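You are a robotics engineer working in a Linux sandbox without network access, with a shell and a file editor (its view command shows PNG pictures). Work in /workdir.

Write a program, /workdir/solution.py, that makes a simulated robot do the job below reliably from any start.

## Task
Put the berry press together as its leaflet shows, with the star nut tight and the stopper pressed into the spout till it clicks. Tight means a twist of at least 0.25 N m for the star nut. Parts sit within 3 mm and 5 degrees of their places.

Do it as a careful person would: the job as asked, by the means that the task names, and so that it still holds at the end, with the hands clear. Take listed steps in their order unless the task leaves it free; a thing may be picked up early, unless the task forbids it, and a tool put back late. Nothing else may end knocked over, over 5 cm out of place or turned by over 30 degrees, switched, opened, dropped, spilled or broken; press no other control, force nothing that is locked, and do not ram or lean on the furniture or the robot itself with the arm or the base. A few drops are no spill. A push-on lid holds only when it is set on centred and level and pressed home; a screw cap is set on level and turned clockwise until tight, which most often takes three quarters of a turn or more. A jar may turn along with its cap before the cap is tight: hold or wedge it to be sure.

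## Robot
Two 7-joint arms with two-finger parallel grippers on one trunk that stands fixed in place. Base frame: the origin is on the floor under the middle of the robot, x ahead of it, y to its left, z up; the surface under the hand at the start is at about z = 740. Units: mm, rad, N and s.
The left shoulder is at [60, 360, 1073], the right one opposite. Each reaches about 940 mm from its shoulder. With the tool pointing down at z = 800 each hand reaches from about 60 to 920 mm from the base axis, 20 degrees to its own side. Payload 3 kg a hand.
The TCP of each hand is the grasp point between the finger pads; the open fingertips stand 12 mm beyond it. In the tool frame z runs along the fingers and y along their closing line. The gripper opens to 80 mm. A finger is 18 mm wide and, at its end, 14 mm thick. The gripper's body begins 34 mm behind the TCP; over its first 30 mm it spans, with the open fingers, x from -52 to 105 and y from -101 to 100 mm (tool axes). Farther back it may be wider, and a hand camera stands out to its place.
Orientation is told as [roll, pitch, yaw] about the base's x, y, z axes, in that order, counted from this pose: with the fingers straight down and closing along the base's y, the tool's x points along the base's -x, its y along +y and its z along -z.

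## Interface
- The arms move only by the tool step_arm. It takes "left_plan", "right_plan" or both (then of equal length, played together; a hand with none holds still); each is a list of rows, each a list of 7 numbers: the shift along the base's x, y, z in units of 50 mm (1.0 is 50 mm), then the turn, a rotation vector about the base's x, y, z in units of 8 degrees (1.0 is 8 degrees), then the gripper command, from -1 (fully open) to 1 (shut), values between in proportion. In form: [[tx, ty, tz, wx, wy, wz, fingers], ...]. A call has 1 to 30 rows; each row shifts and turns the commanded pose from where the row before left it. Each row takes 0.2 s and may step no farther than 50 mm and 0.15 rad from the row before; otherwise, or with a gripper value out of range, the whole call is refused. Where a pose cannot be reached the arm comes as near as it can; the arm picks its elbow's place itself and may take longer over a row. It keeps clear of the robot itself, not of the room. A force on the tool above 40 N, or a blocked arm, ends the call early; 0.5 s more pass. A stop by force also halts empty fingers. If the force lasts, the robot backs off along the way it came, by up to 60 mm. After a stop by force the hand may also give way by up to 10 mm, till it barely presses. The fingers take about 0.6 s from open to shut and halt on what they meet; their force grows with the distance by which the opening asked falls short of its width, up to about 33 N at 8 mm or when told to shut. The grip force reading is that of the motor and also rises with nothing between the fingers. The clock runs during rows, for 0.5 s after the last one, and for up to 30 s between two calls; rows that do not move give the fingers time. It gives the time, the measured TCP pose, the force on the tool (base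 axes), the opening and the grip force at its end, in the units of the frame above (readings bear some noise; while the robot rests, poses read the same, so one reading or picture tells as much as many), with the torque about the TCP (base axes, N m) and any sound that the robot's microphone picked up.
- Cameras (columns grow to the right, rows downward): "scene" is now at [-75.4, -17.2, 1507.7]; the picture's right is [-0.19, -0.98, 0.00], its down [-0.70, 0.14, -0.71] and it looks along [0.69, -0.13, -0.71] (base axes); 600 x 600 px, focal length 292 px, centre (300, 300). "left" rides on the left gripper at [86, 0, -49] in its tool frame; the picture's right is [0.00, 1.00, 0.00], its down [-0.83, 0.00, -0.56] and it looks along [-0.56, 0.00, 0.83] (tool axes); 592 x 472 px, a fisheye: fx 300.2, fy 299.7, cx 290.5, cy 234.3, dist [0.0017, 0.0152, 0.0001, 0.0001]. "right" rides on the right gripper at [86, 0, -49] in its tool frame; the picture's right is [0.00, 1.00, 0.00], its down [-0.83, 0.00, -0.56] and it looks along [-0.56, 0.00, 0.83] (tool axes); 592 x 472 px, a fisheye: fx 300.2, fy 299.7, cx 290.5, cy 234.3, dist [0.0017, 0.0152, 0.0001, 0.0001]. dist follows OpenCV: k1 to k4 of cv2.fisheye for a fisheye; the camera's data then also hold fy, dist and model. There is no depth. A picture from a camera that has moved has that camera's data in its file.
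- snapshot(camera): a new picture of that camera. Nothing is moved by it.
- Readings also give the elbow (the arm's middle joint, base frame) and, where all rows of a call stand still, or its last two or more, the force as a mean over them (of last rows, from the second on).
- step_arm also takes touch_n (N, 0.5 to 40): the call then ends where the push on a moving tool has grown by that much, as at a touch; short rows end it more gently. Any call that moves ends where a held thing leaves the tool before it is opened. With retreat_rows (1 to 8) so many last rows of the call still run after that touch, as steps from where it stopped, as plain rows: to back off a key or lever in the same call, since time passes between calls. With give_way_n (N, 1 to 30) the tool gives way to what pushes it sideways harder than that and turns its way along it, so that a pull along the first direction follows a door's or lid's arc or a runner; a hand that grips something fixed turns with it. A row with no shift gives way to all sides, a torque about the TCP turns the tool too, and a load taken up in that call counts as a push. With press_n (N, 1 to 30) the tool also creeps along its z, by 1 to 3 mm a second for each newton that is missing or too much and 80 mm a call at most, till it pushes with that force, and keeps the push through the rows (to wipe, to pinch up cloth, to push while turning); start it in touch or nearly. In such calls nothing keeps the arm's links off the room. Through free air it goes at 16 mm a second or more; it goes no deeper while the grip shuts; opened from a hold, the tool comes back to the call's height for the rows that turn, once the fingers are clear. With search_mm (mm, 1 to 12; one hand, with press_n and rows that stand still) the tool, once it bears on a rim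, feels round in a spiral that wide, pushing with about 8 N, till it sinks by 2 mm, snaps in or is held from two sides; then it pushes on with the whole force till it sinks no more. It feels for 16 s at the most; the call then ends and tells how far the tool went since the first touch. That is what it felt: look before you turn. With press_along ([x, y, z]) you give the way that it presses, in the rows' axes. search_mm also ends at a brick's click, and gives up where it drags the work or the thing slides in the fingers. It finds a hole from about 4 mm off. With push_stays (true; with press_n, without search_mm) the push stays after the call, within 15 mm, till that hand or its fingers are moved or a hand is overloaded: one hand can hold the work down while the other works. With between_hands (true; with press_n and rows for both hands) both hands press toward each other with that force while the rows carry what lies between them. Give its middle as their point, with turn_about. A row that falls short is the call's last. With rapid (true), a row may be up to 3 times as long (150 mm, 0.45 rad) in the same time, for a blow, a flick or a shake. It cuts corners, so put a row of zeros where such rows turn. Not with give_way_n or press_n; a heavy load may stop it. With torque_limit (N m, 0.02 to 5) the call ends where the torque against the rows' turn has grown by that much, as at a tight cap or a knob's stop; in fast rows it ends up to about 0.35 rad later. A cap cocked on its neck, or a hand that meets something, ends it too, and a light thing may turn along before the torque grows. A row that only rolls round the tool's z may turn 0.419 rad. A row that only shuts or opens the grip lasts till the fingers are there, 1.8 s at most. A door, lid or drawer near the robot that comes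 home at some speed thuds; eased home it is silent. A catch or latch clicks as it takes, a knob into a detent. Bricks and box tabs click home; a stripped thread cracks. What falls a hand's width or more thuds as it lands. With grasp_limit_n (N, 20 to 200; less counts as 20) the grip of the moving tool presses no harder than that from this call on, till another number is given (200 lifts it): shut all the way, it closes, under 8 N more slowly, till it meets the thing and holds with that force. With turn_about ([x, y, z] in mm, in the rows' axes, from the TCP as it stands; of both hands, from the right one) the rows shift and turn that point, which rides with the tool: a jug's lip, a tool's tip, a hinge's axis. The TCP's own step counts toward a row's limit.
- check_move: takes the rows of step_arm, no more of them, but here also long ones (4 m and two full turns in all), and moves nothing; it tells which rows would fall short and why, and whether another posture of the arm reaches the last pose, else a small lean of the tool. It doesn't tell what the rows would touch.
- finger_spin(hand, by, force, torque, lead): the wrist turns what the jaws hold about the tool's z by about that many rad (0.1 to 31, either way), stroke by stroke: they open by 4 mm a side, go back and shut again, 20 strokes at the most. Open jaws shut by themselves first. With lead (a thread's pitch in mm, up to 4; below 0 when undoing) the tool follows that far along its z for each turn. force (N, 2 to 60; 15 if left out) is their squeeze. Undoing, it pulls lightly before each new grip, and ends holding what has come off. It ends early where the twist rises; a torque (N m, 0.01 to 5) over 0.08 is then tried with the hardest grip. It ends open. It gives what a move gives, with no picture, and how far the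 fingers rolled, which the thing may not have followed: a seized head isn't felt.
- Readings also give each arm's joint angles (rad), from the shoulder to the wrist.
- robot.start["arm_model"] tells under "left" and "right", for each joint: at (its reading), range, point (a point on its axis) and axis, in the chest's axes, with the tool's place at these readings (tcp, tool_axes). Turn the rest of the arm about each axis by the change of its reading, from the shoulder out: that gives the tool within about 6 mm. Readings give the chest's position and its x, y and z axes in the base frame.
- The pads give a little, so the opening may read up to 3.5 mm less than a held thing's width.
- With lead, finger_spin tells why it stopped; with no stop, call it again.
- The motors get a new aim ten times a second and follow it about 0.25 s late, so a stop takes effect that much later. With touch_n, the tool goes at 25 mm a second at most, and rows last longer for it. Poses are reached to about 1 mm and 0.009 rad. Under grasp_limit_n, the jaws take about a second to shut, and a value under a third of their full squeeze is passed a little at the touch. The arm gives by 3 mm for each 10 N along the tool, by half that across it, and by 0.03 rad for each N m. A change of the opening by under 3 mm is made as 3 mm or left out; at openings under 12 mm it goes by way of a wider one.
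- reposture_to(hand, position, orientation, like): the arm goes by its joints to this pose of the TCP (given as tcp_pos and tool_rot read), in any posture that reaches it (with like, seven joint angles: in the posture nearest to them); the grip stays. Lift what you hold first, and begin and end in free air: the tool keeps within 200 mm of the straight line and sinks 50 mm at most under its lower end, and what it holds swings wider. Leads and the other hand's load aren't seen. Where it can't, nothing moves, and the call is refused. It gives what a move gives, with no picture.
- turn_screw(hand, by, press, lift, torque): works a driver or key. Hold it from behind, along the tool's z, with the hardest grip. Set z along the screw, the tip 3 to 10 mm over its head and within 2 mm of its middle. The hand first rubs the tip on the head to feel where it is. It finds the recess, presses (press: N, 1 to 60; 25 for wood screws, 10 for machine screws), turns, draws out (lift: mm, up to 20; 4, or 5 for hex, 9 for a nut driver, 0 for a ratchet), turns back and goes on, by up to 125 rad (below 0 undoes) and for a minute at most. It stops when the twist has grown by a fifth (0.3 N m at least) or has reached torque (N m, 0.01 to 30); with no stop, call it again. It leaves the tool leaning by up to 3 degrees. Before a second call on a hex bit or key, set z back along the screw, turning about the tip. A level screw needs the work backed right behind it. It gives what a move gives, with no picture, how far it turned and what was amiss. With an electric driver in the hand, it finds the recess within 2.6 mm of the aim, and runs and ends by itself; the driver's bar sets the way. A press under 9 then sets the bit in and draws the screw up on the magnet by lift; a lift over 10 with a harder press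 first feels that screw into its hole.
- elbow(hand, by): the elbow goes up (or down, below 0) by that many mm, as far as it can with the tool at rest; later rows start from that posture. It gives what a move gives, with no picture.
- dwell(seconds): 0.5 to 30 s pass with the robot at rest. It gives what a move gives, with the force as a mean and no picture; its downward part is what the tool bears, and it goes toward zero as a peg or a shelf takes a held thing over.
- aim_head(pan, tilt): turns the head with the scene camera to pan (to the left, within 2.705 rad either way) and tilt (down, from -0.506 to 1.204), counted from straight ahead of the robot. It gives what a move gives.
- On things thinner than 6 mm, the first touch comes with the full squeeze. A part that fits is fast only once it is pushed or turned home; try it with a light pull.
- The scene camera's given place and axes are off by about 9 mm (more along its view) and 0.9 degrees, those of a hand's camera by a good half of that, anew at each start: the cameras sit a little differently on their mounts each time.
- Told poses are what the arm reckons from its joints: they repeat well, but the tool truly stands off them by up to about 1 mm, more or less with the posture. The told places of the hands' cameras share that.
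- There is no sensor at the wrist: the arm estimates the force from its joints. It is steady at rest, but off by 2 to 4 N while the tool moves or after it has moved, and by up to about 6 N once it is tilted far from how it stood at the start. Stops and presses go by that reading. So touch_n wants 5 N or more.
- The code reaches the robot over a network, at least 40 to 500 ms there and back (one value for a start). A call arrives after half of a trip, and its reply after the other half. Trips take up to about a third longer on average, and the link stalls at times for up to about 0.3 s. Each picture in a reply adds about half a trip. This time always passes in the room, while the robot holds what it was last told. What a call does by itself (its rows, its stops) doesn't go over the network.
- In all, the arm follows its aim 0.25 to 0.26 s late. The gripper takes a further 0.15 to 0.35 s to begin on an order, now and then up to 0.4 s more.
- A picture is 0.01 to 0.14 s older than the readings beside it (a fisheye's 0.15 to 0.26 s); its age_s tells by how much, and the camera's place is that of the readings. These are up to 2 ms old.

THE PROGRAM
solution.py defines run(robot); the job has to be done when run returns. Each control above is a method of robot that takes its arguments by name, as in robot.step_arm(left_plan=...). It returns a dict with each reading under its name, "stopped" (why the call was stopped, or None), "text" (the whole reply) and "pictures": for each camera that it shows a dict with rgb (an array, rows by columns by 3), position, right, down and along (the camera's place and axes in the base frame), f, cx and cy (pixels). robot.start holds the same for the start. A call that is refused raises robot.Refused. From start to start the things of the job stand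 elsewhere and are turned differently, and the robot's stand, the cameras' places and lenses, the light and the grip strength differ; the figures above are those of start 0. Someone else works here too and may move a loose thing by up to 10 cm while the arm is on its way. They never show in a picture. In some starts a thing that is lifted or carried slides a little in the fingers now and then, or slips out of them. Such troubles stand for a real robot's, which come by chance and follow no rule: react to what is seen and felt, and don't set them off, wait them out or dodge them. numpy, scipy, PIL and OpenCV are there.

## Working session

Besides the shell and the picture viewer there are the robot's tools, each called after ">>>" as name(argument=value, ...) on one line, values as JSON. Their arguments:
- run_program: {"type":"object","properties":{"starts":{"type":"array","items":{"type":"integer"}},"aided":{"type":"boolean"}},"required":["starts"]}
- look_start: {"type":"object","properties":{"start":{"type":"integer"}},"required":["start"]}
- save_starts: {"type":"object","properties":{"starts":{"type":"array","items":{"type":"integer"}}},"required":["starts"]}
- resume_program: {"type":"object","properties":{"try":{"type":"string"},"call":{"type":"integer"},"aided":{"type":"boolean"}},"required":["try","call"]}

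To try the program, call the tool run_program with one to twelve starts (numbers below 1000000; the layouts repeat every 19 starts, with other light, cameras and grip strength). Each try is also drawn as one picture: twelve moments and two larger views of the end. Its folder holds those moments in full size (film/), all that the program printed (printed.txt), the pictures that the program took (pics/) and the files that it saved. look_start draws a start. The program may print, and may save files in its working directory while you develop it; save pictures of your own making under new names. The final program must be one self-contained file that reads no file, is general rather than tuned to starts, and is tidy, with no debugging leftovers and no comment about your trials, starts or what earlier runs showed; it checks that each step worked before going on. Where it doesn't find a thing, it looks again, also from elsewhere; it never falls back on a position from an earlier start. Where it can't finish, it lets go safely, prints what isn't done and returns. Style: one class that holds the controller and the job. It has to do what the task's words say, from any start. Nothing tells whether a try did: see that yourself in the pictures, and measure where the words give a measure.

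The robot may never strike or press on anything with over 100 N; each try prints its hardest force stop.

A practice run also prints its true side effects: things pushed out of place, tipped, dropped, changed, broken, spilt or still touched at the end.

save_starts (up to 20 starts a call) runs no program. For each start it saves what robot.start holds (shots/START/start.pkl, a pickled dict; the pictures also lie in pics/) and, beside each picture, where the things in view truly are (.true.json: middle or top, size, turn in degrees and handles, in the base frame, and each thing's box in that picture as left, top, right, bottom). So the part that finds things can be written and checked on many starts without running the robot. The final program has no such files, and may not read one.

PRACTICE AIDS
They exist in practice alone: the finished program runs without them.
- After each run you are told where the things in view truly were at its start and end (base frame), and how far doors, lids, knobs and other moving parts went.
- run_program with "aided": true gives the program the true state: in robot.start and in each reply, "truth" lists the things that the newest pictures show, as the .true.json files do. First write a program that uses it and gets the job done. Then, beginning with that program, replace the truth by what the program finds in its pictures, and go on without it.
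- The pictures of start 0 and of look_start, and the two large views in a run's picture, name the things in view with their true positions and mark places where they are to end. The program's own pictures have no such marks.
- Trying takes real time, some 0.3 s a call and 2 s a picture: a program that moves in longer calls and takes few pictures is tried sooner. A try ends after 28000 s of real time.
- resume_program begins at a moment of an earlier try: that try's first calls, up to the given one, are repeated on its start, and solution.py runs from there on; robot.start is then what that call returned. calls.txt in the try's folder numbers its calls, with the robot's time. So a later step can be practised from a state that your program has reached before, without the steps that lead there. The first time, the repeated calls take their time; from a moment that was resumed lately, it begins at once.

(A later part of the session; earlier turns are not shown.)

```bash
cd /workdir && cat parts/4_vision.py parts/5_survey.py
```

```text
    # ------------------------------------------------------------------ pictures

    def look(self, camera):
        """Takes a picture and prepares it for the search by colour and by edges."""
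        self.send("dwell", seconds=0.5)
        picture = self.robot.snapshot(camera=camera)["pictures"][camera]
        told = np.eye(4)
        axes = np.transpose([picture["right"], picture["down"], picture["along"]])
        told[:3, :3], told[:3, 3] = Rotation.from_matrix(axes).as_matrix(), picture["position"]
        image = cv2.GaussianBlur(np.asarray(picture["rgb"], np.float32), (0, 0), 0.6)
        view = SimpleNamespace(
            camera=camera, told=told, tool=told @ inv(CAMERA),
            focal=np.array([picture["f"], picture.get("fy", picture["f"])]),
            centre=np.array([picture["cx"], picture["cy"]]),
            fisheye=picture["dist"] if picture.get("model") == "fisheye" else None)
        if camera in HANDS:
            self.follow(camera, view.tool, 0.5)
        view.mask = self.open_pixels(view, image.shape[:2])
        table = self.table_colour(view, image)
        view.image = image * np.float32(150 / table.mean())
        logs = np.log((image + 4) / (table + 4)).astype(np.float32)
        view.colour = np.dstack([logs.mean(2), logs[..., 0] - logs[..., 1], logs[..., 2] - logs[..., 1]])
        across, down = (cv2.Sobel(view.image, -1, dx, 1 - dx) / 8 for dx in (1, 0))
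        tensor = np.dstack([(across ** 2 - down ** 2).mean(2), (2 * across * down).mean(2)])
        strength = (across ** 2 + down ** 2).mean(2)
        view.grain = tensor * (view.mask / (strength + 12))[..., None]
        return view

    def open_pixels(self, view, size):
        """The pixels that show the room, not the hand itself or the corners of the lens."""
        mask = np.zeros(size, np.float32)
        mask[3:-3, 3:-3] = 1
        if view.camera in HANDS:
            rows, columns = np.indices(size)
            mask[np.hypot(columns - view.centre[0], rows - view.centre[1]) > 315] = 0
            mask[rows > 432 - 0.0006 * (columns - view.centre[0]) ** 2] = 0
            for solid in placed(view.tool, fingers(self.width(view.camera))):
                hull = cv2.convexHull(self.project(view, skin([solid], 4)).astype(np.int32))
                cv2.fillConvexPoly(mask, hull, 0)
                cv2.polylines(mask, [hull], True, 0, 11)
        return mask

    def table_colour(self, view, image):
        """The colour of the bare table top near the camera, which stands for the light."""
        points = carry(self.bench, grid(range(-200, 200, 15), range(-500, 500, 15), 0).reshape(-1, 3))
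        pixels = self.project(view, points)
        shown = sample(view.mask, pixels) > 0.9
        if shown.sum() > 100:
            nearest = np.argsort(norm(points[shown] - view.told[:3, 3], axis=1))[:900]
            colours = sample(image, pixels[shown][nearest])
            self.light[view.camera] = np.median(colours[colours.sum(1) >= np.quantile(colours.sum(1), 0.3)], axis=0)
        return self.light[view.camera]

    def eye(self, view):
        return view.told @ self.mount[view.camera]

    def project(self, view, points):
        seen = carry(inv(self.eye(view)), points)
        if view.fisheye is None:
            scale = 1 / np.maximum(seen[..., 2], 1e-3)
        else:
            radius = np.hypot(seen[..., 0], seen[..., 1]) + 1e-9
            angle = np.arctan2(radius, seen[..., 2])
            scale = angle * np.polyval([*view.fisheye[::-1], 1], angle * angle) / radius
        return view.centre + view.focal * seen[..., :2] * scale[..., None]

    # ------------------------------------------------------------------ finding things

    def marks(self, view, solids, pose, others=()):
        """The edge marks of a thing that this view can show, in the thing's frame."""
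        eye = carry(inv(pose), self.eye(view)[:3, 3])
        spacing = max(2.0, norm(eye - solids[0].pose[:3, 3]) / 70, max(solid.half.max() for solid in solids) / 25)
        if solids is SHAPES["base"]:
            marks = np.concatenate([BASE_MARKS, outline(solids[:1], eye, 6)])
        else:
            marks = outline(solids, eye, spacing)
        marks = marks[sample(view.mask, self.project(view, carry(pose, marks[:, :3]))) > 0.9]
        return marks[~hidden([*solids, *placed(inv(pose), others)], eye, marks[:, :3])]

    def likeness(self, views, solids, pose, shifts=np.zeros((1, 3)), others=()):
        """How well the pictures' edges follow a thing's outline (0 to 1), for each shift of its pose."""
        total, count = np.zeros(len(shifts)), 10
        for view in views:
            marks = carry_marks(pose, self.marks(view, solids, pose, others))
            way = self.project(view, marks[:, :3] + marks[:, 3:6]) - self.project(view, marks[:, :3])
            double = 2 * np.arctan2(way[:, 1], way[:, 0])
            grain = sample(view.grain, self.project(view, marks[:, :3] + shifts[:, None]))
            total -= grain[..., 0] @ np.cos(double) + grain[..., 1] @ np.sin(double)
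            count += len(marks)
        return total / count

    def scan(self, views, solids, poses, shifts, others=()):
        """The one of these poses, at any of these shifts, that the pictures' edges follow best."""
        scores = np.array([self.likeness(views, solids, pose, shifts, others) for pose in poses])
        best, shift = np.unravel_index(scores.argmax(), scores.shape)
        return frame(shifts[shift]) @ poses[best]

    def match(self, view, solids, pose, reach, others=()):
        """Pairs each edge mark with the picture's edge beside it, up to reach pixels away."""
        marks = self.marks(view, solids, pose, others)
        pixels = self.project(view, carry(pose, marks[:, :3]))
        along = self.project(view, carry(pose, marks[:, :3] + 0.3 * marks[:, 3:6])) - pixels
        along /= norm(along, axis=1, keepdims=True) + 1e-9
        across = np.c_[-along[:, 1], along[:, 0]]
        steps = np.arange(-reach - 1.5, reach + 1.6, 0.5)
        strips = pixels[:, None] + steps[:, None] * across[:, None]
        profile = sum(sample(view.image, strips + side * along[:, None]) for side in (-1, 0, 1)) / 3
        rise, shade = profile[:, 2:] - profile[:, :-2], marks[:, 6:]
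        slope = np.where(shade == 0, norm(rise, axis=2) / 3 ** 0.5, np.maximum(rise.mean(2) * shade, 0))
        before, peak, after = slope[:, :-2], slope[:, 1:-1], slope[:, 2:]
        merit = np.sqrt(peak) * (peak >= before) * (peak > after) * np.exp(-0.5 * (steps[2:-2] / reach) ** 2)
        best = np.arange(len(marks)), merit.argmax(1)
        offset = steps[2:-2][best[1]] + (before - after)[best] / np.minimum(4 * (before - 2 * peak + after)[best], -1e-6)
        weight = np.clip((peak[best] - 1) / 4, 0, 1) * (merit[best] > 0)
        return SimpleNamespace(view=view, points=marks[:, :3], across=across, weight=weight,
                               pixels=pixels + np.where(weight > 0, offset, 0)[:, None] * across)

    def fit(self, views, solids, pose, spread, reaches=(4, 3, 2, 1.5), others=(), pivot=None, seeds=None):
        """Fits a pose to the pictures' edges.

        spread tells how far it may shift (mm) and turn (degrees) about the pivot. With seeds, the
        pose as each view sees it alone, the camera's mount is fitted too.
        """
        pivot, camera = pose if pivot is None else pivot, views[0].camera
        spread = np.array([*spread, 8, 8, 8, 1, 1, 1] if seeds else spread, float)
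        spread *= np.resize([1, 1, 1, DEG, DEG, DEG], len(spread))
        free, state = np.flatnonzero(spread), np.zeros(len(spread))

        def pose_at(values):
            if seeds:
                self.mount[camera] = frame(values[6:9], values[9:])
            return pivot @ frame(values[:3], values[3:6]) @ inv(pivot) @ pose

        def errors(values):
            moved = pose_at(values)
            return np.concatenate([((self.project(pair.view, carry(moved, pair.points)) - pair.pixels)
                                    * pair.across).sum(1) for pair in pairs])

        for turn, reach in enumerate(reaches):
            guesses = seeds if seeds and not turn else [pose_at(state)] * len(views)
            pairs = [self.match(view, solids, guess, reach, others) for view, guess in zip(views, guesses)]
            weight, error = np.concatenate([pair.weight for pair in pairs]), errors(state)
            slopes = np.transpose([(errors(state + 0.01 * spread * np.eye(len(state))[k]) - error) / 0.01 for k in free])
            change, trust = np.zeros(len(free)), weight
            for _ in range(8):
                change = -np.linalg.solve(slopes.T @ (slopes * trust[:, None]) + np.eye(len(free)),
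                                          slopes.T @ (trust * error) + state[free] / spread[free])
                trust = weight / (1 + (3 * (error + slopes @ change) / reach) ** 2)
            state[free] += change * spread[free]
        return pose_at(state)

    def tint(self, view, name, points):
        """How much a picture shows a thing's colour at these points (0 to 1), and whether it shows them."""
        (mean, spread), pixels = COLOURS[name], self.project(view, points)
        tint = np.exp(-0.5 * (((sample(view.colour, pixels) - mean) / spread) ** 2).sum(-1))
        return tint, sample(view.mask, pixels) > 0.9

    def tint_from_above(self, views, name, points):
        total, count = np.zeros(points.shape[:-1]), 1e-3
        for view in views:
            (tint, shown), ray = self.tint(view, name, points), self.eye(view)[:3, 3] - points
            weight = shown * (ray[..., 2] / norm(ray, axis=-1)) ** 4
            total, count = total + weight * tint, count + weight
        return total / count

    def spots(self, views, name, solids, centre, reach, count=4, barred=()):
        """Places round centre where the colours look most like the thing seen from above."""
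        step = 3.0
        points = carry(frame(centre), grid(*(np.arange(-span, span + 1, step) for span in reach), 0))
        top = max(solids, key=lambda solid: solid.half[0])
        height, radius = top.pose[2, 3] + top.half[2], top.half[0]
        span = step * np.arange(-((radius + 14) // step), (radius + 14) // step + 1)
        out = norm(grid(span, span, 0), axis=-1)
        face, beside = (out < radius - 1) & (out >= (top.bore or 0)), (out > radius + 5) & (out < radius + 14)
        if (top.bore or 0) > 20:
            beside |= out < top.bore - 8
        score = cv2.filter2D(self.tint_from_above(views, name, points + height * UP), -1, face / face.sum() - beside / beside.sum())
        score[clearance(barred, points + 2 * UP) < 0.7 * radius] = 0
        found = []
        while len(found) < count and score.max() > 0.1:
            best = np.unravel_index(score.argmax(), score.shape)
            found.append((points[best], score[best]))
            score[norm(points - points[best], axis=-1) < 1.5 * radius] = 0
        return found


    def evidence(self, views, thing, points):
        """How much the pictures say that a thing fills these points (0 to 1), known things left out."""
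        tints, shown = np.transpose([self.tint(view, thing.name, points) for view in views], (1, 0, 2))
        votes = np.where(shown, np.minimum(3 * tints, 1), 0.45)
        likely = np.flatnonzero((votes > 0.5).sum(0) >= min(2, len(views) / 4))
        others, names = self.obstacles(thing), (thing.name, "leaflet", "pumpkin", *LOOKALIKES.get(thing.name, ()))
        alike = self.obstacles(thing, *(other for other in self.things if other.name not in names))
        votes, near = votes[:, likely], points[likely]
        for view, vote in zip(views, votes):
            eye = self.eye(view)[:3, 3]
            vote[hidden(others, eye, near) | hidden(alike, eye, 3 * near - 2 * eye, 1.5)] = 0.45
        found = np.zeros(len(points))
        found[likely] = votes.mean(0) ** 2 * (clearance(others, near, 5) > -1)
        return found

    def guesses(self, views, thing, centre, reach):
        """Poses, in any attitude, in which a thing best fills the space that shows its colour."""
        solids, step = SHAPES[thing.name], max(3, max(reach) // 90)
        space = lattice(step, *reach, 100) + (*centre[:2], TABLE + 99)
        field = self.evidence(views, thing, space)
        size = 2 * (np.array([*reach, 100]) // step) + 1
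        around = lattice(1.5, 84, 84, 108)
        depth = clearance(solids, around)
        body, shell = (self.dice.choice(around[chosen], 100) for chosen in (depth < 0, (depth > 3) & (depth < 7)))
        middle = body.mean(0)
        points, weights = np.r_[body, shell] - middle, np.repeat([0.01, -0.005], 100)

        def score(turns, places):
            cells = np.rint((points @ turns.as_matrix().transpose(0, 2, 1) + places[:, None] - space[0]) / step).astype(int)
            inside = ((cells >= 0) & (cells < size)).all(-1)
            return (field[np.ravel_multi_index(cells.T, size, mode="clip").T] * inside) @ weights

        if not field.any():
            return []
        turns = Rotation.random(12000, self.dice)
        places = self.dice.choice(space, 12000, p=field ** 3 / (field ** 3).sum()) - turns.apply(self.dice.choice(points[:100], 12000))
        best = np.argsort(-score(turns, places))[:150]
        for spread in np.geomspace(1, 0.12, 24):
            shake = spread * self.dice.normal(size=(150, 20, 6)) * (np.arange(20) > 0)[:, None]
            turns = Rotation.from_rotvec(0.25 * shake[..., 3:].reshape(-1, 3)) * turns[np.repeat(best, 20)]
            places = places[np.repeat(best, 20)] + 6 * shake[..., :3].reshape(-1, 3)
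            scores = score(turns, places)
            best = 20 * np.arange(150) + scores.reshape(150, 20).argmax(1)
        found = []
        for k in sorted(best, key=lambda k: -scores[k]):
            pose = frame(places[k], turns[k].as_rotvec()) @ frame(-middle)
            known = [other for other, _ in found]
            known += [reverse(thing.name, other) for other in known if thing.name in REVERSIBLE]
            if scores[k] > 0.1 and all(apart(pose, other) > 15 or pose[:3, 2] @ other[:3, 2] < 0.87 for other in known):
                found.append((pose, scores[k]))
        return found[:12]

    def find_standing(self, views, thing, centre, reach):
        """Looks for a round part that stands at the centre's height. Notes its pose if it is there."""
        best = 0.14
        for spot, tint in self.spots(views, thing.name, SHAPES[thing.name], centre, reach, 3, self.obstacles(thing)):
            near = sorted(views, key=lambda view: norm(view.told[:3, 3] - spot))[:2]
            pose, likeness = self.refine(near, thing, frame(spot), max(0.8, norm(near[0].told[:3, 3] - spot) / 280))
            if likeness > 0.35 and likeness * tint > best:
                best, thing.pose, thing.lost = likeness * tint, pose, False

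    def refine(self, views, thing, pose, step):
        """Seeks a part within 14 mm of a pose, in steps so long. Returns its pose and the likeness there."""
        solids, others = SHAPES[thing.name], self.obstacles(thing)
        poses = all_round(pose, 8)[:8] if thing.name == "nut" else [pose]
        spread = (3, 3, 0.3, 1.5, 1.5) if tilt_of(pose) > 0.001 else (3, 3, 0, 0, 0)
        pose = self.scan(views, solids, poses, lattice(step, 14, 14), others)
        pivot = frame(middle_of(thing.name, pose)[:3, 3])
        pose = self.fit(views, solids, pose, (*spread, 3 * (thing.name in ("nut", "stave"))), (3, 2, 1.5), others, pivot)
        return pose, self.likeness(views, solids, pose, others=others)[0]

    def find_tumbled(self, views, thing, centre):
        """Looks for a part that may lie or lean anyhow. Notes its pose if it is there."""
        name, solids, others, best = thing.name, SHAPES[thing.name], self.obstacles(thing), 0.0
        for pose, tint in self.guesses(views, thing, centre, (170, 170)):
            poses = all_round(pose, 12)[:{"stave": 15, "nut": 5}.get(name, 1)]
            pose = self.scan(views, solids, poses, lattice(1.5, 3, 3, 6), others)
            spread = (3, 3, 3, 6, 6, 8 * (len(poses) > 1))
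            for reach, steps in ((0, (4, 3, 3)), (20, (3, 2, 1.5))):
                pose = self.scan(views, solids, [pose], lattice(1, z=reach) @ pose[:3, :3].T, others)
                pose = self.fit(views, solids, pose, spread, steps, others, middle_of(name, pose))
            likeness = self.likeness(views, solids, pose, others=others)[0]
            if likeness > 0.37 and likeness * tint ** 0.5 > best and carry(pose, skin(solids, 4))[:, 2].min() > TABLE - 3:
                best, thing.pose, thing.lost = likeness * tint ** 0.5, pose, False
        if name in REVERSIBLE and thing.pose[2, 2] < 0:
            thing.pose = reverse(name, thing.pose)
        for floor in (TABLE, TABLE + BLOCK_TOP * (name == "washer")):
            if tilt_of(thing.pose) < 4 * DEG and abs(thing.pose[2, 3] - floor) < 2.5:
                thing.pose = upright(*middle_of(name, thing.pose)[:2, 3], floor, yaw_of(thing.pose))

    # ------------------------------------------------------------------ getting to know the table

    def add(self, name, pose, lost=False, slot=None):
        self.things.append(SimpleNamespace(name=name, pose=pose, lost=lost, slot=slot, seat=None))
        return self.things[-1]

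    def named(self, name):
        return [thing for thing in self.things if thing.name == name]

    def loose(self):
        return [thing for thing in self.things if thing.name in GRIPS and thing.seat is None]

    def free_seats(self, name):
        return [seat for seat in SEATS[name] if not any(thing.seat is seat for thing in self.things)]

    def spot_base(self, view, reach):
        spots = self.spots([view], "base", [tube(99, 0, (0, 36))], self.bench[:3, 3], reach, 1)
        if not spots or spots[0][1] < 0.25:
            raise RuntimeError("the base of the press is not in sight")
        return spots[0][0]

    def see_base(self, view):
        """The pose of the empty base as one picture shows it."""
        spot = self.spot_base(view, (190, 190))
        poses = [upright(*spot, yaw * DEG) for yaw in range(-12, 13, 3)]
        pose = self.scan([view], SHAPES["base"], poses, lattice(2, 12, 12))
        return self.fit([view], SHAPES["base"], pose, (10, 10, 10, 1, 1, 3))

    def table_views(self, hand):
        """Two pictures that cover this hand's half of the table."""
        return [self.view_of(hand, carry(self.bench, (x, 270 * SIDES[hand], 0)), 434, pitch=-15 * DEG) for x in (-45, 195)]

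    def whole_table(self, z=0.0):
        return carry(self.bench, (95, 0, z)), (345, 630)

    def calibrate(self, hand, views):
        """Fits the base's pose and the camera's mount to pictures of the base from several sides."""
        self.bench = frame(self.spot_base(views[0], (190, 190)))
        middle = self.bench[:3, 3] + 40 * UP
        views = views + [self.view_of(hand, middle, 290, SIDES[hand] * yaw * DEG) for yaw in (55, -120, 0)]
        self.travel(hand, tool_at(middle + (-95, 0, 95)))
        views.append(self.look(hand))
        seeds = [self.see_base(view) for view in views]
        start = upright(*seeds[-1][:2, 3], TABLE, yaw_of(seeds[-1]))
        pose = self.fit(views, SHAPES["base"], start, (30, 30, 0, 0, 0, 5), (2, 5, 4, 3, 2, 1.5, 1.5), seeds=seeds)
        if np.median([self.likeness([view], SHAPES["base"], pose) for view in views]) < 0.55:
            raise RuntimeError("the pictures of the base do not agree")
        self.base[hand] = self.bench = self.named("base")[0].pose = pose

    def survey(self):
        """Finds the base, calibrates both hands on it and finds everything else on the table."""
        for hand in HANDS:
            self.move(hand, at_least(self.aim[hand], 1080))
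            self.park(hand)
        if self.doubt:
            self.send("aim_head", pan=self.dice.uniform(-0.4, 0.4), tilt=0.8)
        self.things, self.base, views = [], {}, []
        self.bench = frame(self.spot_base(self.look("scene"), (400, 500)))
        base = self.add("base", self.bench)
        for hand in HANDS:
            views += self.table_views(hand)
            self.calibrate(hand, views[-2:])
        self.find_furniture(views)
        for name in ("hoop", "disc", "plunger", "nut", "spacer", "spacer", "washer", "stopper"):
            self.find_standing(views, self.add(name, self.bench, lost=True), *self.whole_table(BLOCK_TOP * (name == "washer")))
        self.see_block(views)
        base.seat = SEATS["base"][0]
        for thing in self.loose():
            if thing.lost:
                raise RuntimeError(f"the {thing.name} is not in sight")

    def find_furniture(self, views):
        """Finds the leaflet, the pumpkin and the rack with its staves."""
        poses = [self.bench @ upright(225, 0, 0, yaw * DEG) for yaw in range(-10, 11, 2)]
        leaflet = self.scan(views, SHAPES["leaflet"], poses, lattice(3, 45, 135), self.obstacles())
        self.add("leaflet", self.fit(views, SHAPES["leaflet"], leaflet, (5, 5, 0, 0, 0, 2)))
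        for spot, _ in self.spots(views, "pumpkin", SHAPES["pumpkin"], *self.whole_table(), 1, self.obstacles()):
            self.add("pumpkin", frame(spot))
        for spot, _ in self.spots(views, "stave", [tube(80, 0, (0, 70))], *self.whole_table(), 1, self.obstacles()):
            self.add("rack", frame(spot))
            for slot in SLOTS:
                self.add("stave", frame(spot) @ slot, slot=slot)
            if self.find_rack(views, 90, 42):
                return
        raise RuntimeError("the rack of staves is not in sight")

    def find_rack(self, views, turn, reach):
        """Seeks the rack up to turn degrees and reach mm from its last pose."""
        rack = self.named("rack")[0]
        near = sorted(views, key=lambda view: apart(view.told, rack.pose))[:2]
        tops = [box((-6, 6), (-11, 11), (99, 100), thing.slot) for thing in self.things if thing.slot is not None]
        poses = [rack.pose @ upright(yaw=yaw * DEG) for yaw in range(-turn, turn, 4)]
        return self.see_rack(near, self.scan(near, SHAPES["rack"] + tops, poses, lattice(3, reach, reach)))

    def see_rack(self, views, pose):
        """Refines the pose of the rack and the staves in it. Tells whether they are there."""
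        rack, staves = self.named("rack")[0], [thing for thing in self.things if thing.slot is not None]
        solids = SHAPES["rack"] + [solid for stave in staves for solid in placed(stave.slot, SHAPES["stave"])]
        others = self.obstacles(rack, *staves)
        pose = self.scan(views, solids, [pose], lattice(1, 4, 4), others)
        pose = self.fit(views, solids, pose, (3, 3, 0, 0, 0, 3), (3, 2, 1.5), others)
        if self.likeness(views, solids, pose, others=others)[0] < 0.3:
            return False
        rack.pose = pose
        for stave in staves:
            stave.pose = pose @ stave.slot
        return True

    def see_block(self, views):
        """Finds how the block under the washer is turned."""
        washer = self.named("washer")[0]
        if not washer.lost and abs(washer.pose[2, 3] - TABLE - BLOCK_TOP) < 0.01:
            self.things = [thing for thing in self.things if thing.name != "block"]
            poses = all_round(upright(*washer.pose[:2, 3], TABLE), 4)[:45]
            self.add("block", self.scan(views, SHAPES["block"], poses, lattice(1, 2, 2), self.obstacles()))

    def look_over(self, place):
        """Checks the loose things round a place, and looks there for those that have got away."""
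        views, rack = self.views_round(place), self.named("rack")[0]
        if len(views) < 2:
            return
        if norm((rack.pose[:3, 3] - place)[:2]) < 220 and not self.see_rack(views, rack.pose):
            self.find_rack(views, 32, 105)
        for thing in self.loose():
            if not thing.lost and norm((thing.pose[:3, 3] - place)[:2]) < 150:
                pose, likeness = self.refine(views, thing, thing.pose, 2)
                if likeness < 0.3 or apart(pose, thing.pose) > 5:
                    thing.lost, thing.slot = True, None
        for thing in self.loose():
            if thing.lost:
                self.find_tumbled(views, thing, place)
                if thing.name == "washer":
                    self.see_block(views)
                for seat in self.free_seats(thing.name) if not thing.lost else ():
                    if thing.name not in ("nut", "stopper") and is_at(thing.name, thing.pose, self.bench @ seat):
                        thing.seat = seat

    def search_table(self, thing):
        """Looks for a part wherever its colour shows, and after repeated failure all over the table."""
        views = [view for hand in HANDS for view in self.table_views(hand)]
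        places = [pose[:3, 3] for pose, _ in self.guesses(views, thing, *self.whole_table())]
        if self.doubt > 2:
            places += list(carry(self.bench, grid((-110, 170), (-450, -150, 150, 450), 0).reshape(-1, 3)))
        while places and thing.lost:
            self.look_over(places[0])
            places = [place for place in places if norm((place - places[0])[:2]) > 100]
```

```bash
cd /workdir && cat parts/6_handling.py
```

```text
    # ------------------------------------------------------------------ picking up and putting down

    def hand_room(self, opening, width, thing):
        """A gauge for a hand that shuts on a thing, which lets the fingers come 3 mm nearer than the rest."""
        wide, shut, body = self.gauge(fingers(opening)), self.gauge(fingers(width), thing), self.gauge(HAND)
        return lambda tool: min(wide(tool) + 3, shut(tool) + 3, body(tool))

    def weigh_grip(self, hand, tool, room):
        """Lifts a grip clear of what the thing lies on. Returns its cost and pose, or None if it has no room."""
        lift = 0
        while (gap := room(raised(tool, lift))) < 4.2:
            lift += max(0.5, 4.2 - gap)
            if lift > 7:
                return None
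        tool = raised(tool, lift)
        gaps = [room(raised(backed(tool, back), up)) for back, up in ((8, 0), (20, 0), (40, 0), (40, 40), (40, 80))]
        if min(gaps) < 4.2:
            return None
        cost = norm(tool[:3, 3] - SHOULDERS[hand]) / 30 + 3 * strain(hand, tool) + tilt_of(tool @ TOOL_DOWN) * 10
        return cost + 3 * lift - 2 * min(*gaps, 18) + 5 * self.whim(), tool

    def plan_grip(self, thing, mouths):
        """The best way to take a thing, or None. If it can be, it is one that serves for one of these mouths."""
        poses = [thing.pose] + [reverse(thing.name, thing.pose)] * (thing.name in REVERSIBLE)
        rooms = cache(lambda width, spare: self.hand_room(width + spare, width, thing))
        for direct in (True, False):
            plans = []
            for hand, pose, grip in product(HANDS, poses, grips(thing.name)):
                tool = pose @ grip.pose
                if tilt_of(tool @ TOOL_DOWN) > STEEPEST or not in_reach(hand, tool):
                    continue
                if direct != (grip.direct and any(in_reach(hand, self.bench @ mouth @ grip.pose) for mouth in mouths)):
                    continue
                for spare in (18, 10, 4.5):
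                    if found := self.weigh_grip(hand, tool, rooms(grip.width, spare)):
                        plans.append(SimpleNamespace(cost=found[0] + grip.cost - spare, hand=hand, tool=found[1], thing=thing,
                                                     pose=pose, width=grip.width, spare=spare, direct=direct))
                        break
            for plan in sorted(plans, key=lambda plan: plan.cost)[:16]:
                if self.reaches(plan.hand, plan.tool):
                    return plan
        return None

    def approach(self, plan):
        """Hovers over a thing and looks at it. Tells whether it lies near enough to where it was planned for."""
        hand, thing = plan.hand, plan.thing
        self.opening[hand] = plan.width + plan.spare
        self.travel(hand, backed(plan.tool, 40))
        view, thing.pose = self.look(hand), plan.pose
        if thing.slot is None:
            pose, likeness = self.refine([view], thing, thing.pose, 0.8)
            thing.lost = likeness < 0.3
            if not thing.lost:
                thing.pose = pose
        else:
            thing.lost = not self.see_rack([view], self.named("rack")[0].pose)
        if thing.lost:
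            raise RuntimeError(f"the {thing.name} is not where it was")
        if thing.name == "nut":
            plan.tool = frame((thing.pose - plan.pose)[:3, 3]) @ plan.tool
        else:
            plan.tool = thing.pose @ inv(plan.pose) @ plan.tool
        return apart(thing.pose, plan.pose) < 5

    def grasp(self, plan):
        """Comes down on a thing, shuts the fingers and notes how it lies in them."""
        hand, thing, tool = plan.hand, plan.thing, plan.tool
        self.move(hand, backed(tool, 24), stride=10)
        free = self.feel(hand, tool, 12, 8) or apart(self.aim[hand], tool) < 2
        if free:
            self.grip(hand, 0)
        if not free or abs(self.width(hand) + 0.8 - plan.width) > 2.5 + plan.width / 15:
            thing.lost, thing.slot = True, None
            self.grip(hand, plan.width + plan.spare)
            self.move(hand, backed(tool, 40), stride=10)
            raise RuntimeError(f"the fingers missed the {thing.name}")
        view, thing.slot = self.look(hand), None
        self.load = SimpleNamespace(thing=thing, width=self.width(hand))
        pose, spread = view.tool @ inv(tool) @ thing.pose, (1, 1, 1, 2, 2)
        if tilt_of(thing.pose) < 0.001:
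            pose, spread = upright(*pose[:2, 3], thing.pose[2, 3], yaw_of(pose)), (1, 1, 0, 0, 0)
        pose = self.fit([view], SHAPES[thing.name], pose, (*spread, 2 * (thing.name in ("nut", "stave"))),
                        (8, 5, 3, 2, 1.5)[not spread[2]:], self.obstacles(), middle_of(thing.name, pose))
        self.load.pose = self.load.taken = inv(view.tool) @ pose
        room = self.gauge(self.moving(hand))
        if min(room(raised(tool, up)) for up in range(40, 120, 20)) < 1:
            self.move(hand, backed(tool, 40), stride=10)

    def see_load(self, view):
        """Measures how the held thing lies in the fingers.

        One picture hardly tells depth, so the simplest account that fits wins: the thing has slid
        as far as its edges at the fingers show, or it has swung as well, or it has shifted anyhow.
        """
        solids, others, axes = SHAPES[self.load.thing.name], self.obstacles(), view.tool[:3, :3].T
        row = int(self.project(view, carry(view.tool, 24 * UP))[1])
        close = SimpleNamespace(**{**vars(view), "mask": view.mask * (np.arange(len(view.mask)) > row)[:, None]})
        before, slides = view.tool @ self.load.taken, np.concatenate([np.arange(0, 12, 0.4)[:, None] * way for way in (axes[2], -UP)])
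        scores = self.likeness([close], solids, before, slides, others) - norm(slides, axis=1) / 40
        slid = inv(view.tool) @ frame(slides[scores.argmax()]) @ before
        swung = [view.tool @ frame(turn=(0, angle * DEG, 0)) @ slid for angle in np.arange(-12, 13)]
        poses = [self.scan([view], solids, swung, lattice(1, reach, 0, reach) @ axes, others) for reach in (0, 5)]
        poses = [self.fit([view], solids, pose, (0.3, 0.7, 0.3, 1.5, 1, 0), (3, 3, 2, 1.5, 1.5), others, view.tool)
                 for pose in (view.tool @ slid, *poses)]
        scores = [self.likeness([view], solids, pose, others=others)[0] for pose in poses]
        if max(scores) < (0.05 if self.load.thing.name == "stopper" else 0.18):
            raise RuntimeError(f"the {self.load.thing.name} has shifted in the fingers")
        self.load.pose = inv(view.tool) @ poses[np.argmax(np.subtract(scores, (0, 0.04, 0.2)))]

    def take(self, name, mouths):
        """Picks up a part so that it can go into one of these mouths, first standing it up if need be."""
        for _ in range(6):
            things = [thing for thing in self.loose() if thing.name == name and not thing.lost]
            things.sort(key=lambda thing: apart(thing.pose, self.bench) + (thing.slot is not None) * (500 + 200 * self.whim()))
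            plan = next(filter(None, (self.plan_grip(thing, mouths) for thing in things)), None)
            if not plan:
                for thing in things:
                    thing.lost = thing.slot is None
                break
            if self.approach(plan):
                self.grasp(plan)
                if plan.direct:
                    return
                self.put_down()
        raise RuntimeError(f"no hand can get at the {name}")

    def release(self):
        opening = self.load.width + (5 if self.load.thing.name == "stave" else 18)
        thing = self.let_go()
        self.grip(self.hand, opening)
        return thing

    def tool_for(self, pose):
        """The tool pose that brings the held thing to this pose."""
        return pose @ inv(self.load.pose)

    def resting_place(self):
        """A pose for the held thing on a free part of the table, as nearly upright as the hand allows."""
        hand, name = self.hand, self.load.thing.name
        places = carry(self.bench, grid(range(-160, 200, 30), range(-480, 481, 30), 0).reshape(-1, 3))
        gaps = clearance(self.obstacles(), places + 3 * UP) - max(solid.half[0] for solid in SHAPES[name])
        cost = norm(places - self.aim[hand][:3, 3], axis=1) / 12 + norm(places - self.bench[:3, 3], axis=1) / 12
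        cost += np.abs(norm(places - SHOULDERS[hand], axis=1) - 600) / 8 - np.minimum(gaps, 100)
        room = self.hand_room(self.load.width + 18, self.load.width, self.load.thing)
        for lean in (*range(0, TOPPLING.get(name, 45), 10), 90, 100, 105, 110, 120):
            rests = [frame(turn=side * lean * DEG * self.load.pose[1, :3]) for side in (1, -1)[:1 + bool(lean)]]
            rests = [raised(rest, -carry(rest, skin(SHAPES[name], 4))[:, 2].min()) for rest in rests]
            for place in places[np.argsort(cost + 10 * self.doubt * self.dice.random(len(cost)))[:20]]:
                tools = [raised(self.tool_for(turned @ rest), 1) for turned in all_round(frame(place), 30) for rest in rests]
                for tool in sorted(tools, key=partial(strain, hand)):
                    if tilt_of(tool @ TOOL_DOWN) < STEEPEST + 5 * DEG and in_reach(hand, tool) and room(tool) > 4:
                        if self.reaches(hand, tool):
                            return tool @ self.load.pose
        raise RuntimeError(f"there is no room to put the {name} down")

    def put_down(self):
        hand, pose = self.hand, self.resting_place()
        self.travel(hand, self.tool_for(raised(pose, 20)))
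        self.see_load(self.look(hand))
        self.move(hand, self.tool_for(raised(pose, 8)), stride=6)
        self.feel(hand, self.tool_for(raised(pose, -1)), 6, 6)
        thing = self.release()
        self.move(hand, backed(self.aim[hand], 40), stride=12)
        thing.pose = pose if tilt_of(pose) > 45 * DEG else upright(*pose[:2, 3], TABLE, yaw_of(pose))
        thing.lost = False

    # ------------------------------------------------------------------ fitting

    def best_of(self, tools):
        """The one of these tool poses at the press that has room and suits the arm best, or None."""
        hand, room = self.hand, self.gauge(self.moving(self.hand))
        tools = [(tool, room(tool)) for tool in tools if in_reach(hand, tool)]
        tools.sort(key=lambda pair: strain(hand, pair[0]) - pair[1] / 8 - self.camera_out(pair[0]) / 25)
        return next((tool for tool, gap in tools if gap > 1.5 and self.reaches(hand, tool)), None)

    def camera_out(self, tool):
        """How far the camera is from the spindle."""
        return norm((tool @ CAMERA - self.bench)[:2, 3])

    def best_mouth(self, mouths):
        tool = self.best_of([self.tool_for(raised(self.bench @ mouth, 5)) for mouth in mouths])
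        return None if tool is None else raised(tool @ self.load.pose, -5)

    def steer(self, goal, tolerance):
        """Brings the held thing to a pose by sight. Returns how high over it the thing then is."""
        hand, name = self.hand, self.load.thing.name
        for _ in range(5):
            view = self.look(hand)
            self.see_load(view)
            now = view.tool @ self.load.pose
            others = self.obstacles(*self.named("base")) + placed(now, SHAPES[name])
            target, reaches = (SHAPES["base"][3:4], (5, 3, 2, 1.5)) if name == "stopper" else (SHAPES["base"], (2, 1.5))
            seen = self.fit([view], target, self.bench, (0.5, 0.5, 0, 0, 0, 0), reaches, others)
            aim = seen @ inv(self.bench) @ goal
            miss = aim[:3, 3] - now[:3, 3]
            if norm(turn_of(aim @ inv(now))) > 2 * DEG:
                tool = aim @ inv(now) @ self.aim[hand]
                if self.gauge(HAND)(tool) < 1:
                    raise RuntimeError(f"the {name} has swung in the fingers")
                self.move(hand, tool, stride=6)
            elif norm(miss[:2]) > tolerance or abs(miss[2]) > 3:
                self.move(hand, frame(miss) @ self.aim[hand], stride=6)
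            else:
                return -miss[2]
        return 0.0

    def enter(self, mouth, depth, touch, hover=7):
        """Brings the held thing to a mouth and lowers it in, aiming anew and a little aside if it lands on the rim."""
        hand, name = self.hand, self.load.thing.name
        if mouth is None:
            raise RuntimeError(f"the {hand} hand cannot get the {name} to its place")
        self.travel(hand, self.tool_for(raised(mouth, max(hover, 12))))
        heading = np.exp(1j * yaw_of(self.aim[hand] @ TOOL_DOWN))
        for shift in heading * np.array([0, 0, -1, 1, 0.9j, -0.9j, -2, 2, -3, 3]):
            height = hover + self.steer(frame((shift.real, shift.imag, hover)) @ mouth, 0.5)
            level = self.aim[hand][2, 3] - height
            if hover > 10:
                self.move(hand, raised(self.aim[hand], 8 - height), stride=12)
            down = raised(self.aim[hand], level - depth - self.aim[hand][2, 3])
            if self.feel(hand, down, 7, touch) or self.aim[hand][2, 3] < level - 3.5:
                return
            self.move(hand, at_least(self.aim[hand], level + hover), stride=12)
        raise RuntimeError(f"the {name} does not go into its place")

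    def lower(self, seat):
        """Lowers the held thing toward its seat as far as the hand has room."""
        hand, room = self.hand, self.gauge(gripper(self.load.width))
        tool, lowest = self.aim[hand], self.tool_for(self.bench @ seat)[2, 3] + 1.5
        while tool[2, 3] > lowest and room(raised(tool, -1)) > 2.5:
            tool = raised(tool, -1)
        if tool is not self.aim[hand]:
            self.feel(hand, tool, 15, 12)

    def confirm(self, thing, seat):
        """Checks by sight that a part sits in its seat, and is neither held up above it nor gone."""
        name, solids, others = thing.name, SHAPES[thing.name], self.obstacles(thing)
        poses = all_round(self.bench @ seat, 5)[:12 if name == "nut" else 1]
        for rise in (0, 40):
            if rise:
                self.move(self.hand, raised(self.aim[self.hand], rise), stride=15)
            views = [self.look(self.hand)]
            pose = self.scan(views, solids, poses, lattice(1, 1, 1, 8) + 5 * UP, others)
            pose = self.fit(views, solids, pose, (0.7, 0.7, 1, 1, 1, 0), (2, 1.5), others)
            if is_at(name, pose, self.bench @ seat) and self.likeness(views, solids, pose, others=others)[0] > 0.33:
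                thing.pose, thing.seat, thing.lost = self.bench @ seat, seat, False
                return
        raise RuntimeError(f"the {name} does not sit in its place")
```

```bash
cd /workdir && cat parts/7_job.py; cat dev/mk.sh dev/exp.sh dev/drop.py dev/replay.py dev/seq.py dev/sub.py; ls runs | tail -30
```

```text
    # ------------------------------------------------------------------ the job

    def slide_on(self, name):
        """Threads a part on the spindle, lowers it as far as the palm allows and lets it slide home."""
        seat, mouths = self.free_seats(name)[0], all_round(upright(z=SPINDLE_TOP))
        self.take(name, mouths)
        self.enter(self.best_mouth(mouths), 8, 11)
        self.lower(seat)
        self.confirm(self.release(), seat)

    def set_stave(self):
        """Starts a stave in a socket and lets it down the last bit, as the fingers do not fit between staves.

        The sockets farthest from the rack come first, so that no stave is carried over the others.
        """
        seats = sorted(self.free_seats("stave"), key=lambda seat: -apart(self.bench @ seat, self.named("rack")[0].pose))
        self.take("stave", [mouth for seat in seats for mouth in all_round(raised(seat, 18), 180)])
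        for seat in seats:
            mouth = self.best_mouth(all_round(raised(seat, 18), 180))
            if mouth is not None:
                break
        inside = mouth is not None and self.camera_out(self.tool_for(mouth)) < 60
        self.enter(mouth, 6.5, 9, 82 if inside else 7)
        stave = self.release()
        if inside:
            self.move(self.hand, raised(self.aim[self.hand], 80))
        self.confirm(stave, seat)

    def set_hoop(self):
        """Brings the hoop down over the staves with the hand leaning past the spindle."""
        seat = SEATS["hoop"][0]
        mouths = all_round(raised(seat, 16))
        self.take("hoop", mouths)
        self.enter(self.best_mouth(mouths), 6.5, 8)
        self.confirm(self.release(), seat)

    def centre_hoop(self):
        """Checks the hoop, and pushes it back where a falling part has shoved it and the staves aside."""
        hoop, hand = self.named("hoop")[0], min(HANDS, key=lambda hand: norm(self.bench[:3, 3] - SHOULDERS[hand]))
        for _ in range(4):
            view = self.view_of(hand, carry(self.bench, 125 * UP), 250)
            seat = self.bench @ hoop.seat
            pose, likeness = self.refine([view], hoop, seat, 1)
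            if likeness < 0.33:
                hoop.pose, hoop.seat, hoop.lost = seat, None, True
                raise RuntimeError("the hoop has been knocked out of its place")
            if apart(pose, seat) < 2:
                return
            side = upright(*seat[:3, 3], np.arctan2(*(pose - seat)[1::-1, 3]))
            self.grip(hand, 0)
            start = self.best_of([side @ tool_at((97, 0, 18), yaw) for yaw in (0, np.pi)])
            if start is None:
                break
            self.travel(hand, start)
            self.feel(hand, frame(-15 * side[:3, 0]) @ start, 8, 12)
            self.move(hand, start, stride=10)
        raise RuntimeError("the hoop stays off centre")

    def screw_nut(self):
        mouths = all_round(upright(z=SPINDLE_TOP))
        self.take("nut", mouths)
        hand, nut = self.hand, self.load.thing
        if norm((nut.pose - self.bench)[:2, 3]) > 4:
            self.enter(self.best_mouth(mouths), 8, 11)
            self.feel(hand, raised(self.aim[hand], -10), 5, 6)
        self.let_go()
        self.opening[hand] = 72
        for _ in range(8):
            self.send("finger_spin", hand=hand, by=31, force=20, torque=0.5, lead=1.75)
            self.follow(hand, self.tool(hand))
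            if self.state["stopped"]:
                break
        if "twist" not in str(self.state["stopped"]):
            raise RuntimeError("the nut does not get tight")
        self.confirm(nut, SEATS["nut"][0])

    def press_stopper(self):
        """Stands the stopper in the spout and presses on its top, leaning out to clear the hoop."""
        seat = SEATS["stopper"][0]
        mouths = all_round(raised(seat, 11))
        self.take("stopper", mouths)
        self.enter(self.best_mouth(mouths), 7, 13)
        hand, stopper = self.hand, self.release()
        self.move(hand, backed(self.aim[hand], 30), stride=10)
        self.grip(hand, 0)
        tips = self.best_of([self.bench @ turned @ tool_at((4.4, 0, 41), 0, 20 * DEG) for turned in all_round(seat)])
        if tips is None:
            raise RuntimeError("the fingers cannot get on top of the stopper")
        for _ in range(3):
            self.travel(hand, raised(tips, 12))
            if self.feel(hand, raised(tips, -4), 5, 5):
                raise RuntimeError("the stopper is not in the spout")
            self.sounds = []
            for _ in range(16):
                if not self.play(hand, [raised(self.aim[hand], -1)]) or self.sounds:
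                    break
            home = abs(self.tool(hand)[2, 3] - tips[2, 3]) < 2.5
            self.move(hand, raised(tips, 15), stride=5)
            if home and any("snap" in sound or "click" in sound for sound in self.sounds[-1:]):
                stopper.seat, stopper.lost = seat, False
                return
        raise RuntimeError("the stopper does not click home")

    def empty_hand(self):
        """Sets down what is held, on the table or else on whatever is right below, and lifts the hand clear."""
        hand = self.hand
        if self.load:
            try:
                self.grip(hand, 0)
                self.put_down()
            except self.troubles as trouble:
                print(trouble)
        if self.load:
            self.feel(hand, raised(self.aim[hand], TABLE - self.aim[hand][2, 3]), 15, 7)
            self.release()
        self.play(hand, self.path(hand, [raised(self.aim[hand], 30)], 15))

    def recover(self, place):
        """Looks over the place of a trouble and finds again what has got away."""
        lost = [thing for thing in self.loose() if thing.lost]
        if not lost:
            self.look_over(place)
        for thing in lost:
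            if thing.lost:
                self.look_over(thing.pose[:3, 3])
        for thing in self.loose():
            if thing.lost:
                self.search_table(thing)

    def undone(self):
        return [name for name in SEATS if self.free_seats(name)]

    def assemble(self):
        steps = {"base": self.survey, "stave": self.set_stave, "hoop": self.set_hoop,
                 "nut": self.screw_nut, "stopper": self.press_stopper}
        for _ in range(ROUNDS):
            if not self.undone() or self.doubt >= TRIES:
                break
            try:
                place = self.aim[self.hand][:3, 3]
                self.empty_hand()
                if self.doubt and "base" not in self.undone():
                    self.recover(place)
                for name in self.undone()[:1]:
                    steps.get(name, partial(self.slide_on, name))()
                shaken, self.doubt = self.doubt, 0
                if shaken and "hoop" not in self.undone():
                    self.centre_hoop()
            except self.troubles as trouble:
                print(f"Trouble: {trouble}.")
                self.doubt += 1
        for finish in (self.empty_hand, *(partial(self.park, hand) for hand in HANDS)):
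            try:
                finish()
            except self.troubles as trouble:
                print(f"Trouble: {trouble}.")
        print("Not done: " + ", ".join(self.undone()) + "." if self.undone() else "The press is put together.")


def run(robot):
    BerryPress(robot).assemble()
#!/bin/sh
cd /workdir; cat parts/[1-9]_*.py > solution.py
[ "$1" = final ] || cat dev/dbg.py >> solution.py
python3 -m py_compile solution.py && rm -rf __pycache__
#!/bin/sh
# dev/exp.sh FILE : parts + dbg + FILE (which may override Traced methods)
cd /workdir; cat parts/[1-9]_*.py dev/dbg.py "$1" > solution.py; python3 -m py_compile solution.py && rm -rf __pycache__


def take(s, name, mouths):
    """test only: arms a deliberate drop"""
    if not hasattr(s, 'drops'):
        s.rng = np.random.default_rng(int(s.robot.start['left_tcp_pos'][0] * 10) + SEED)
        s.drops = {n: ({int(k) for k in s.rng.choice(12, STAVES, replace=False)} if n == 'stave' else {int(s.rng.integers(1 + (n == 'spacer')))} if s.rng.random() < ODDS else set()) for n in GRIPS}
    old_take(s, name, mouths)
    k = len(SEATS[name]) - len(s.free_seats(name))
    s.drop_in = s.rng.random() if k in s.drops[name] else None
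    s.drops[name].discard(k)


def play(s, hand, poses, **options):
    k = getattr(s, 'drop_in', None)
    if k is None or not s.load or s.hand != hand or len(poses) < 6 or options: return BerryPress.play(s, hand, poses, **options)
    s.drop_in = None; k = 1 + int(k * (min(len(poses), 30) - 4)); batch = poses[:k + 3]; rows = s.rows(hand, batch)
    for row in rows[k:]: row[6] = 1 - min(80, s.load.width + 14) / 40
    s.send('step_arm', **{hand + '_plan': rows}); s.aim[hand] = s.tool(hand); s.opening[hand] = min(80, s.load.width + 14)
    thing = s.let_go()
    raise RuntimeError(f'test drop of the {thing.name} at {thing.pose[:3, 3].round()}')


old_take = Traced.take
Traced.take, Traced.play = take, play
SEED, STAVES, ODDS = 1, 1, 0.6
"""replay: from replay import *; m,bp,rb=setup('017_start0',cur=False); bp.assemble()"""
import sys,json,pickle,time,glob,types,os; sys.path.insert(0,'/workdir/dev')
import numpy as np, cv2
np.set_printoptions(suppress=True,linewidth=200,precision=2)
from vis import tile
if os.path.exists('/workdir/view/a.png') and not os.environ.get('O'): os.remove('/workdir/view/a.png')
class End(BaseException): pass
class Rob:
    class Refused(Exception): pass
    def __init__(s,run):
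        s.dir='/workdir/runs/'+run; s.log=pickle.load(open(s.dir+'/log.pkl','rb')); s.start=s.log[0][2]; s.n=0; s.stop=10**9
        fs=sorted([f for f in glob.glob(s.dir+'/pics/*.png') if not os.path.basename(f).startswith('000')],key=lambda f:int(os.path.basename(f).split('_')[0])); sn=[i for i,x in enumerate(s.log) if x[0]=='snapshot']; fs=fs[len(fs)-len(sn):] if len(fs)>len(sn) else fs; s.pic=dict(zip(sn,fs))
        if len(fs)!=len(sn): print('pics',len(fs),'snapshots',len(sn))
    def __getattr__(s,name):
        def call(**kw):
            s.n+=1
            if s.n>=len(s.log) or s.n>s.stop: raise End()
            nm,k,r=s.log[s.n]
            if nm!=name: print('DIVERGED at',s.n,name,'vs',nm); raise End()
            if 'refused' in r: raise s.Refused(r['refused'])
            if name=='snapshot':
                c=kw['camera']; r=dict(r); p=dict(r['pictures'][c]); p['rgb']=cv2.imread(s.pic[s.n])[:,:,::-1].copy(); r['pictures']={c:p}
            return r
        return call
def module(src):
    m=types.ModuleType('sol'); exec(src,m.__dict__); return m
def cur(): return module(''.join(open(f).read() for f in sorted(glob.glob('/workdir/parts/[1-9]_*.py'))))
def setup(run,current=False):
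    m=cur() if current else module(open(f'/workdir/runs/{run}/solution.py').read())
    rb=Rob(run); return m,m.BerryPress(rb),rb
def go(bp):
    try: bp.assemble()
    except End: pass
def hook(bp,name,after):
    f=getattr(bp,name)
    def g(*a,**k):
        r=f(*a,**k); after(r,*a,**k); return r
    setattr(bp,name,g)
def six(p):
    from scipy.spatial.transform import Rotation
    return np.r_[p[:3,3],Rotation.from_matrix(p[:3,:3]).as_rotvec()*180/np.pi]
def draw(m,o,v,items,s=3,pad=15,gain=1.0,others=(),full=False,label=None,dots=True):
    uv=np.concatenate([o.project(v,m.carry(p,o.marks(v,so,p,others)[:,:3])) for so,p in items]) if items else np.zeros((0,2))
    if full or not len(uv): lo=np.zeros(2,int); hi=np.array(v.image.shape[1::-1])
    else: lo=np.maximum(uv.min(0)-pad,0).astype(int); hi=np.minimum(uv.max(0)+pad,v.image.shape[1::-1]).astype(int)
    im=v.image*(0.75+0.25*v.mask[...,None])
    im=(255*np.clip(im[lo[1]:hi[1],lo[0]:hi[0],::-1]/200.*gain,0,1)**.8).astype(np.uint8)
    if s>20: s=s/max(im.shape[:2])
    im=cv2.resize(im,None,fx=s,fy=s,interpolation=cv2.INTER_CUBIC)
    if dots:
        for p in (uv-lo+.5)*s-.5: cv2.circle(im,tuple(int(round(x*4)) for x in p),4,(255,255,0),-1,cv2.LINE_AA,2)
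    im=cv2.rotate(im,cv2.ROTATE_180) if v.camera!='scene' else im
    if label: im=np.ascontiguousarray(im); cv2.putText(im,str(label),(3,14),0,.5,(0,0,255),1,cv2.LINE_AA)
    return im
def calls(rb,a,b,hand=None):
    for i in range(a,min(b,len(rb.log))):
        nm,k,r=rb.log[i]
        if nm in('snapshot','dwell','check_move'): continue
        h=hand or k.get('hand') or ('left' if 'left_plan' in k else 'right')
        if 'refused' in r: print(i,nm,r); continue
        print(i,nm[:5],h[0],len(k.get(h+'_plan',[])),k.get('touch_n',''),np.array(r[h+'_tcp_pos']),np.array(r[h+'_tool_rot'])*180/np.pi,'F',np.array(r[h+'_contact_force']),'w',r[h+'_gripper_width'],(r['stopped'] or '')[:30],[t for t in r['text'].splitlines() if t.startswith('heard')] or '')
def retrace(run):
    """makes trace.pkl for a run that has none (final builds need log.pkl)"""
    src=open(f'/workdir/runs/{run}/solution.py').read().split('\nclass Logged')[0]
    m=module(src+open('/workdir/dev/dbg.py').read()); rb=Rob(run); bp=m.Traced(rb); go(bp)
    pickle.dump((bp.states,bp.trace),open(rb.dir+'/trace.pkl','wb'))
class Run:
    def __init__(s,run,m=None):
        s.m=m or cur(); s.rb=Rob(run); s.states,s.trace=pickle.load(open(s.rb.dir+'/trace.pkl','rb')); s.log=s.rb.log
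    def at(s,n):
        """controller in the state before snapshot n, and that view"""
        import copy
        bp=s.m.BerryPress(s.rb); vars(bp).update(copy.deepcopy(s.states[n])); s.rb.n=n-2
        return bp,bp.look(s.log[n][1]['camera'])
    def show(s,a=0,b=10**9,only=None):
        for t in s.trace:
            if a<=t[0]<=b and (not only or t[1].strip('<>!') in only or t[1][0]=='!'):
                if t[1]=='like': print(t[0],'like',t[2],round(t[3],2),six(t[4]))
                elif t[1][0]=='<': print(*t[:3],'' if t[3] is None else six(np.diag([-1.,1,-1,1])@t[3]))
                else: print(*t)
"""seq.py RUN a b [step] : pictures with the model's loose things / load drawn"""
from replay import *
def seq(run,ns,size=300,cols=6,names=None,full=False):
    R=Run(run); m=R.m; ims=[]; ks=sorted(R.states)
    for n in ns:
        bp,v=R.at(n); nx=R.states[min([k for k in ks if k>n] or [n])]
        load=nx['load'] or bp.load
        if load and v.camera==bp.hand: it=[(m.SHAPES[load.thing.name],v.tool@load.pose)]
        else: it=[(m.SHAPES[t.name],t.pose) for t in nx['things'] if t.name in m.GRIPS and t.seat is None and t.slot is None and (not names or t.name in names)]
        ims.append(draw(m,bp,v,it,s=size,pad=70,label=n,full=full))
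    tile(ims,cols); return R
def truth(R,n,name):
    for i in range(n,0,-1):
        tr=R.log[i][2].get('truth')
        if tr: return [(x['centre'],x['yaw'],x['tilt']) for x in tr if name in x['name']]
if __name__=='__main__':
    R=Run(sys.argv[1]); ns=[n for n in sorted(R.states) if int(sys.argv[2])<=n<=int(sys.argv[3])][::int(sys.argv[4]) if len(sys.argv)>4 else 1]
    seq(sys.argv[1],ns[:18],names=sys.argv[5:] or None)
def sub(p,a,b):
    import glob; p=glob.glob(f'/workdir/parts/{p}_*.py')[0]
    s=open(p).read(); assert s.count(a)==1,(p,a,s.count(a)); open(p,'w').write(s.replace(a,b))
def block(p,start,end,new):
    import glob; p=glob.glob(f'/workdir/parts/{p}_*.py')[0]
    s=open(p).read(); a=s.index(start); b=s.index(end,a+1) if end else len(s); open(p,'w').write(s[:a]+new+s[b:])
026_start9
027_start11
028_start11
028_start12
028_start13
028_start14
028_start15
028_start16
028_start17
028_start18
029_start18
030_start14
031_start19
031_start24
031_start30
031_start31
031_start32
031_start33
031_start34
031_start35
031_start36
031_start37
032_start1
032_start11
032_start14
032_start17
032_start3
032_start5
032_start7
032_start9
```

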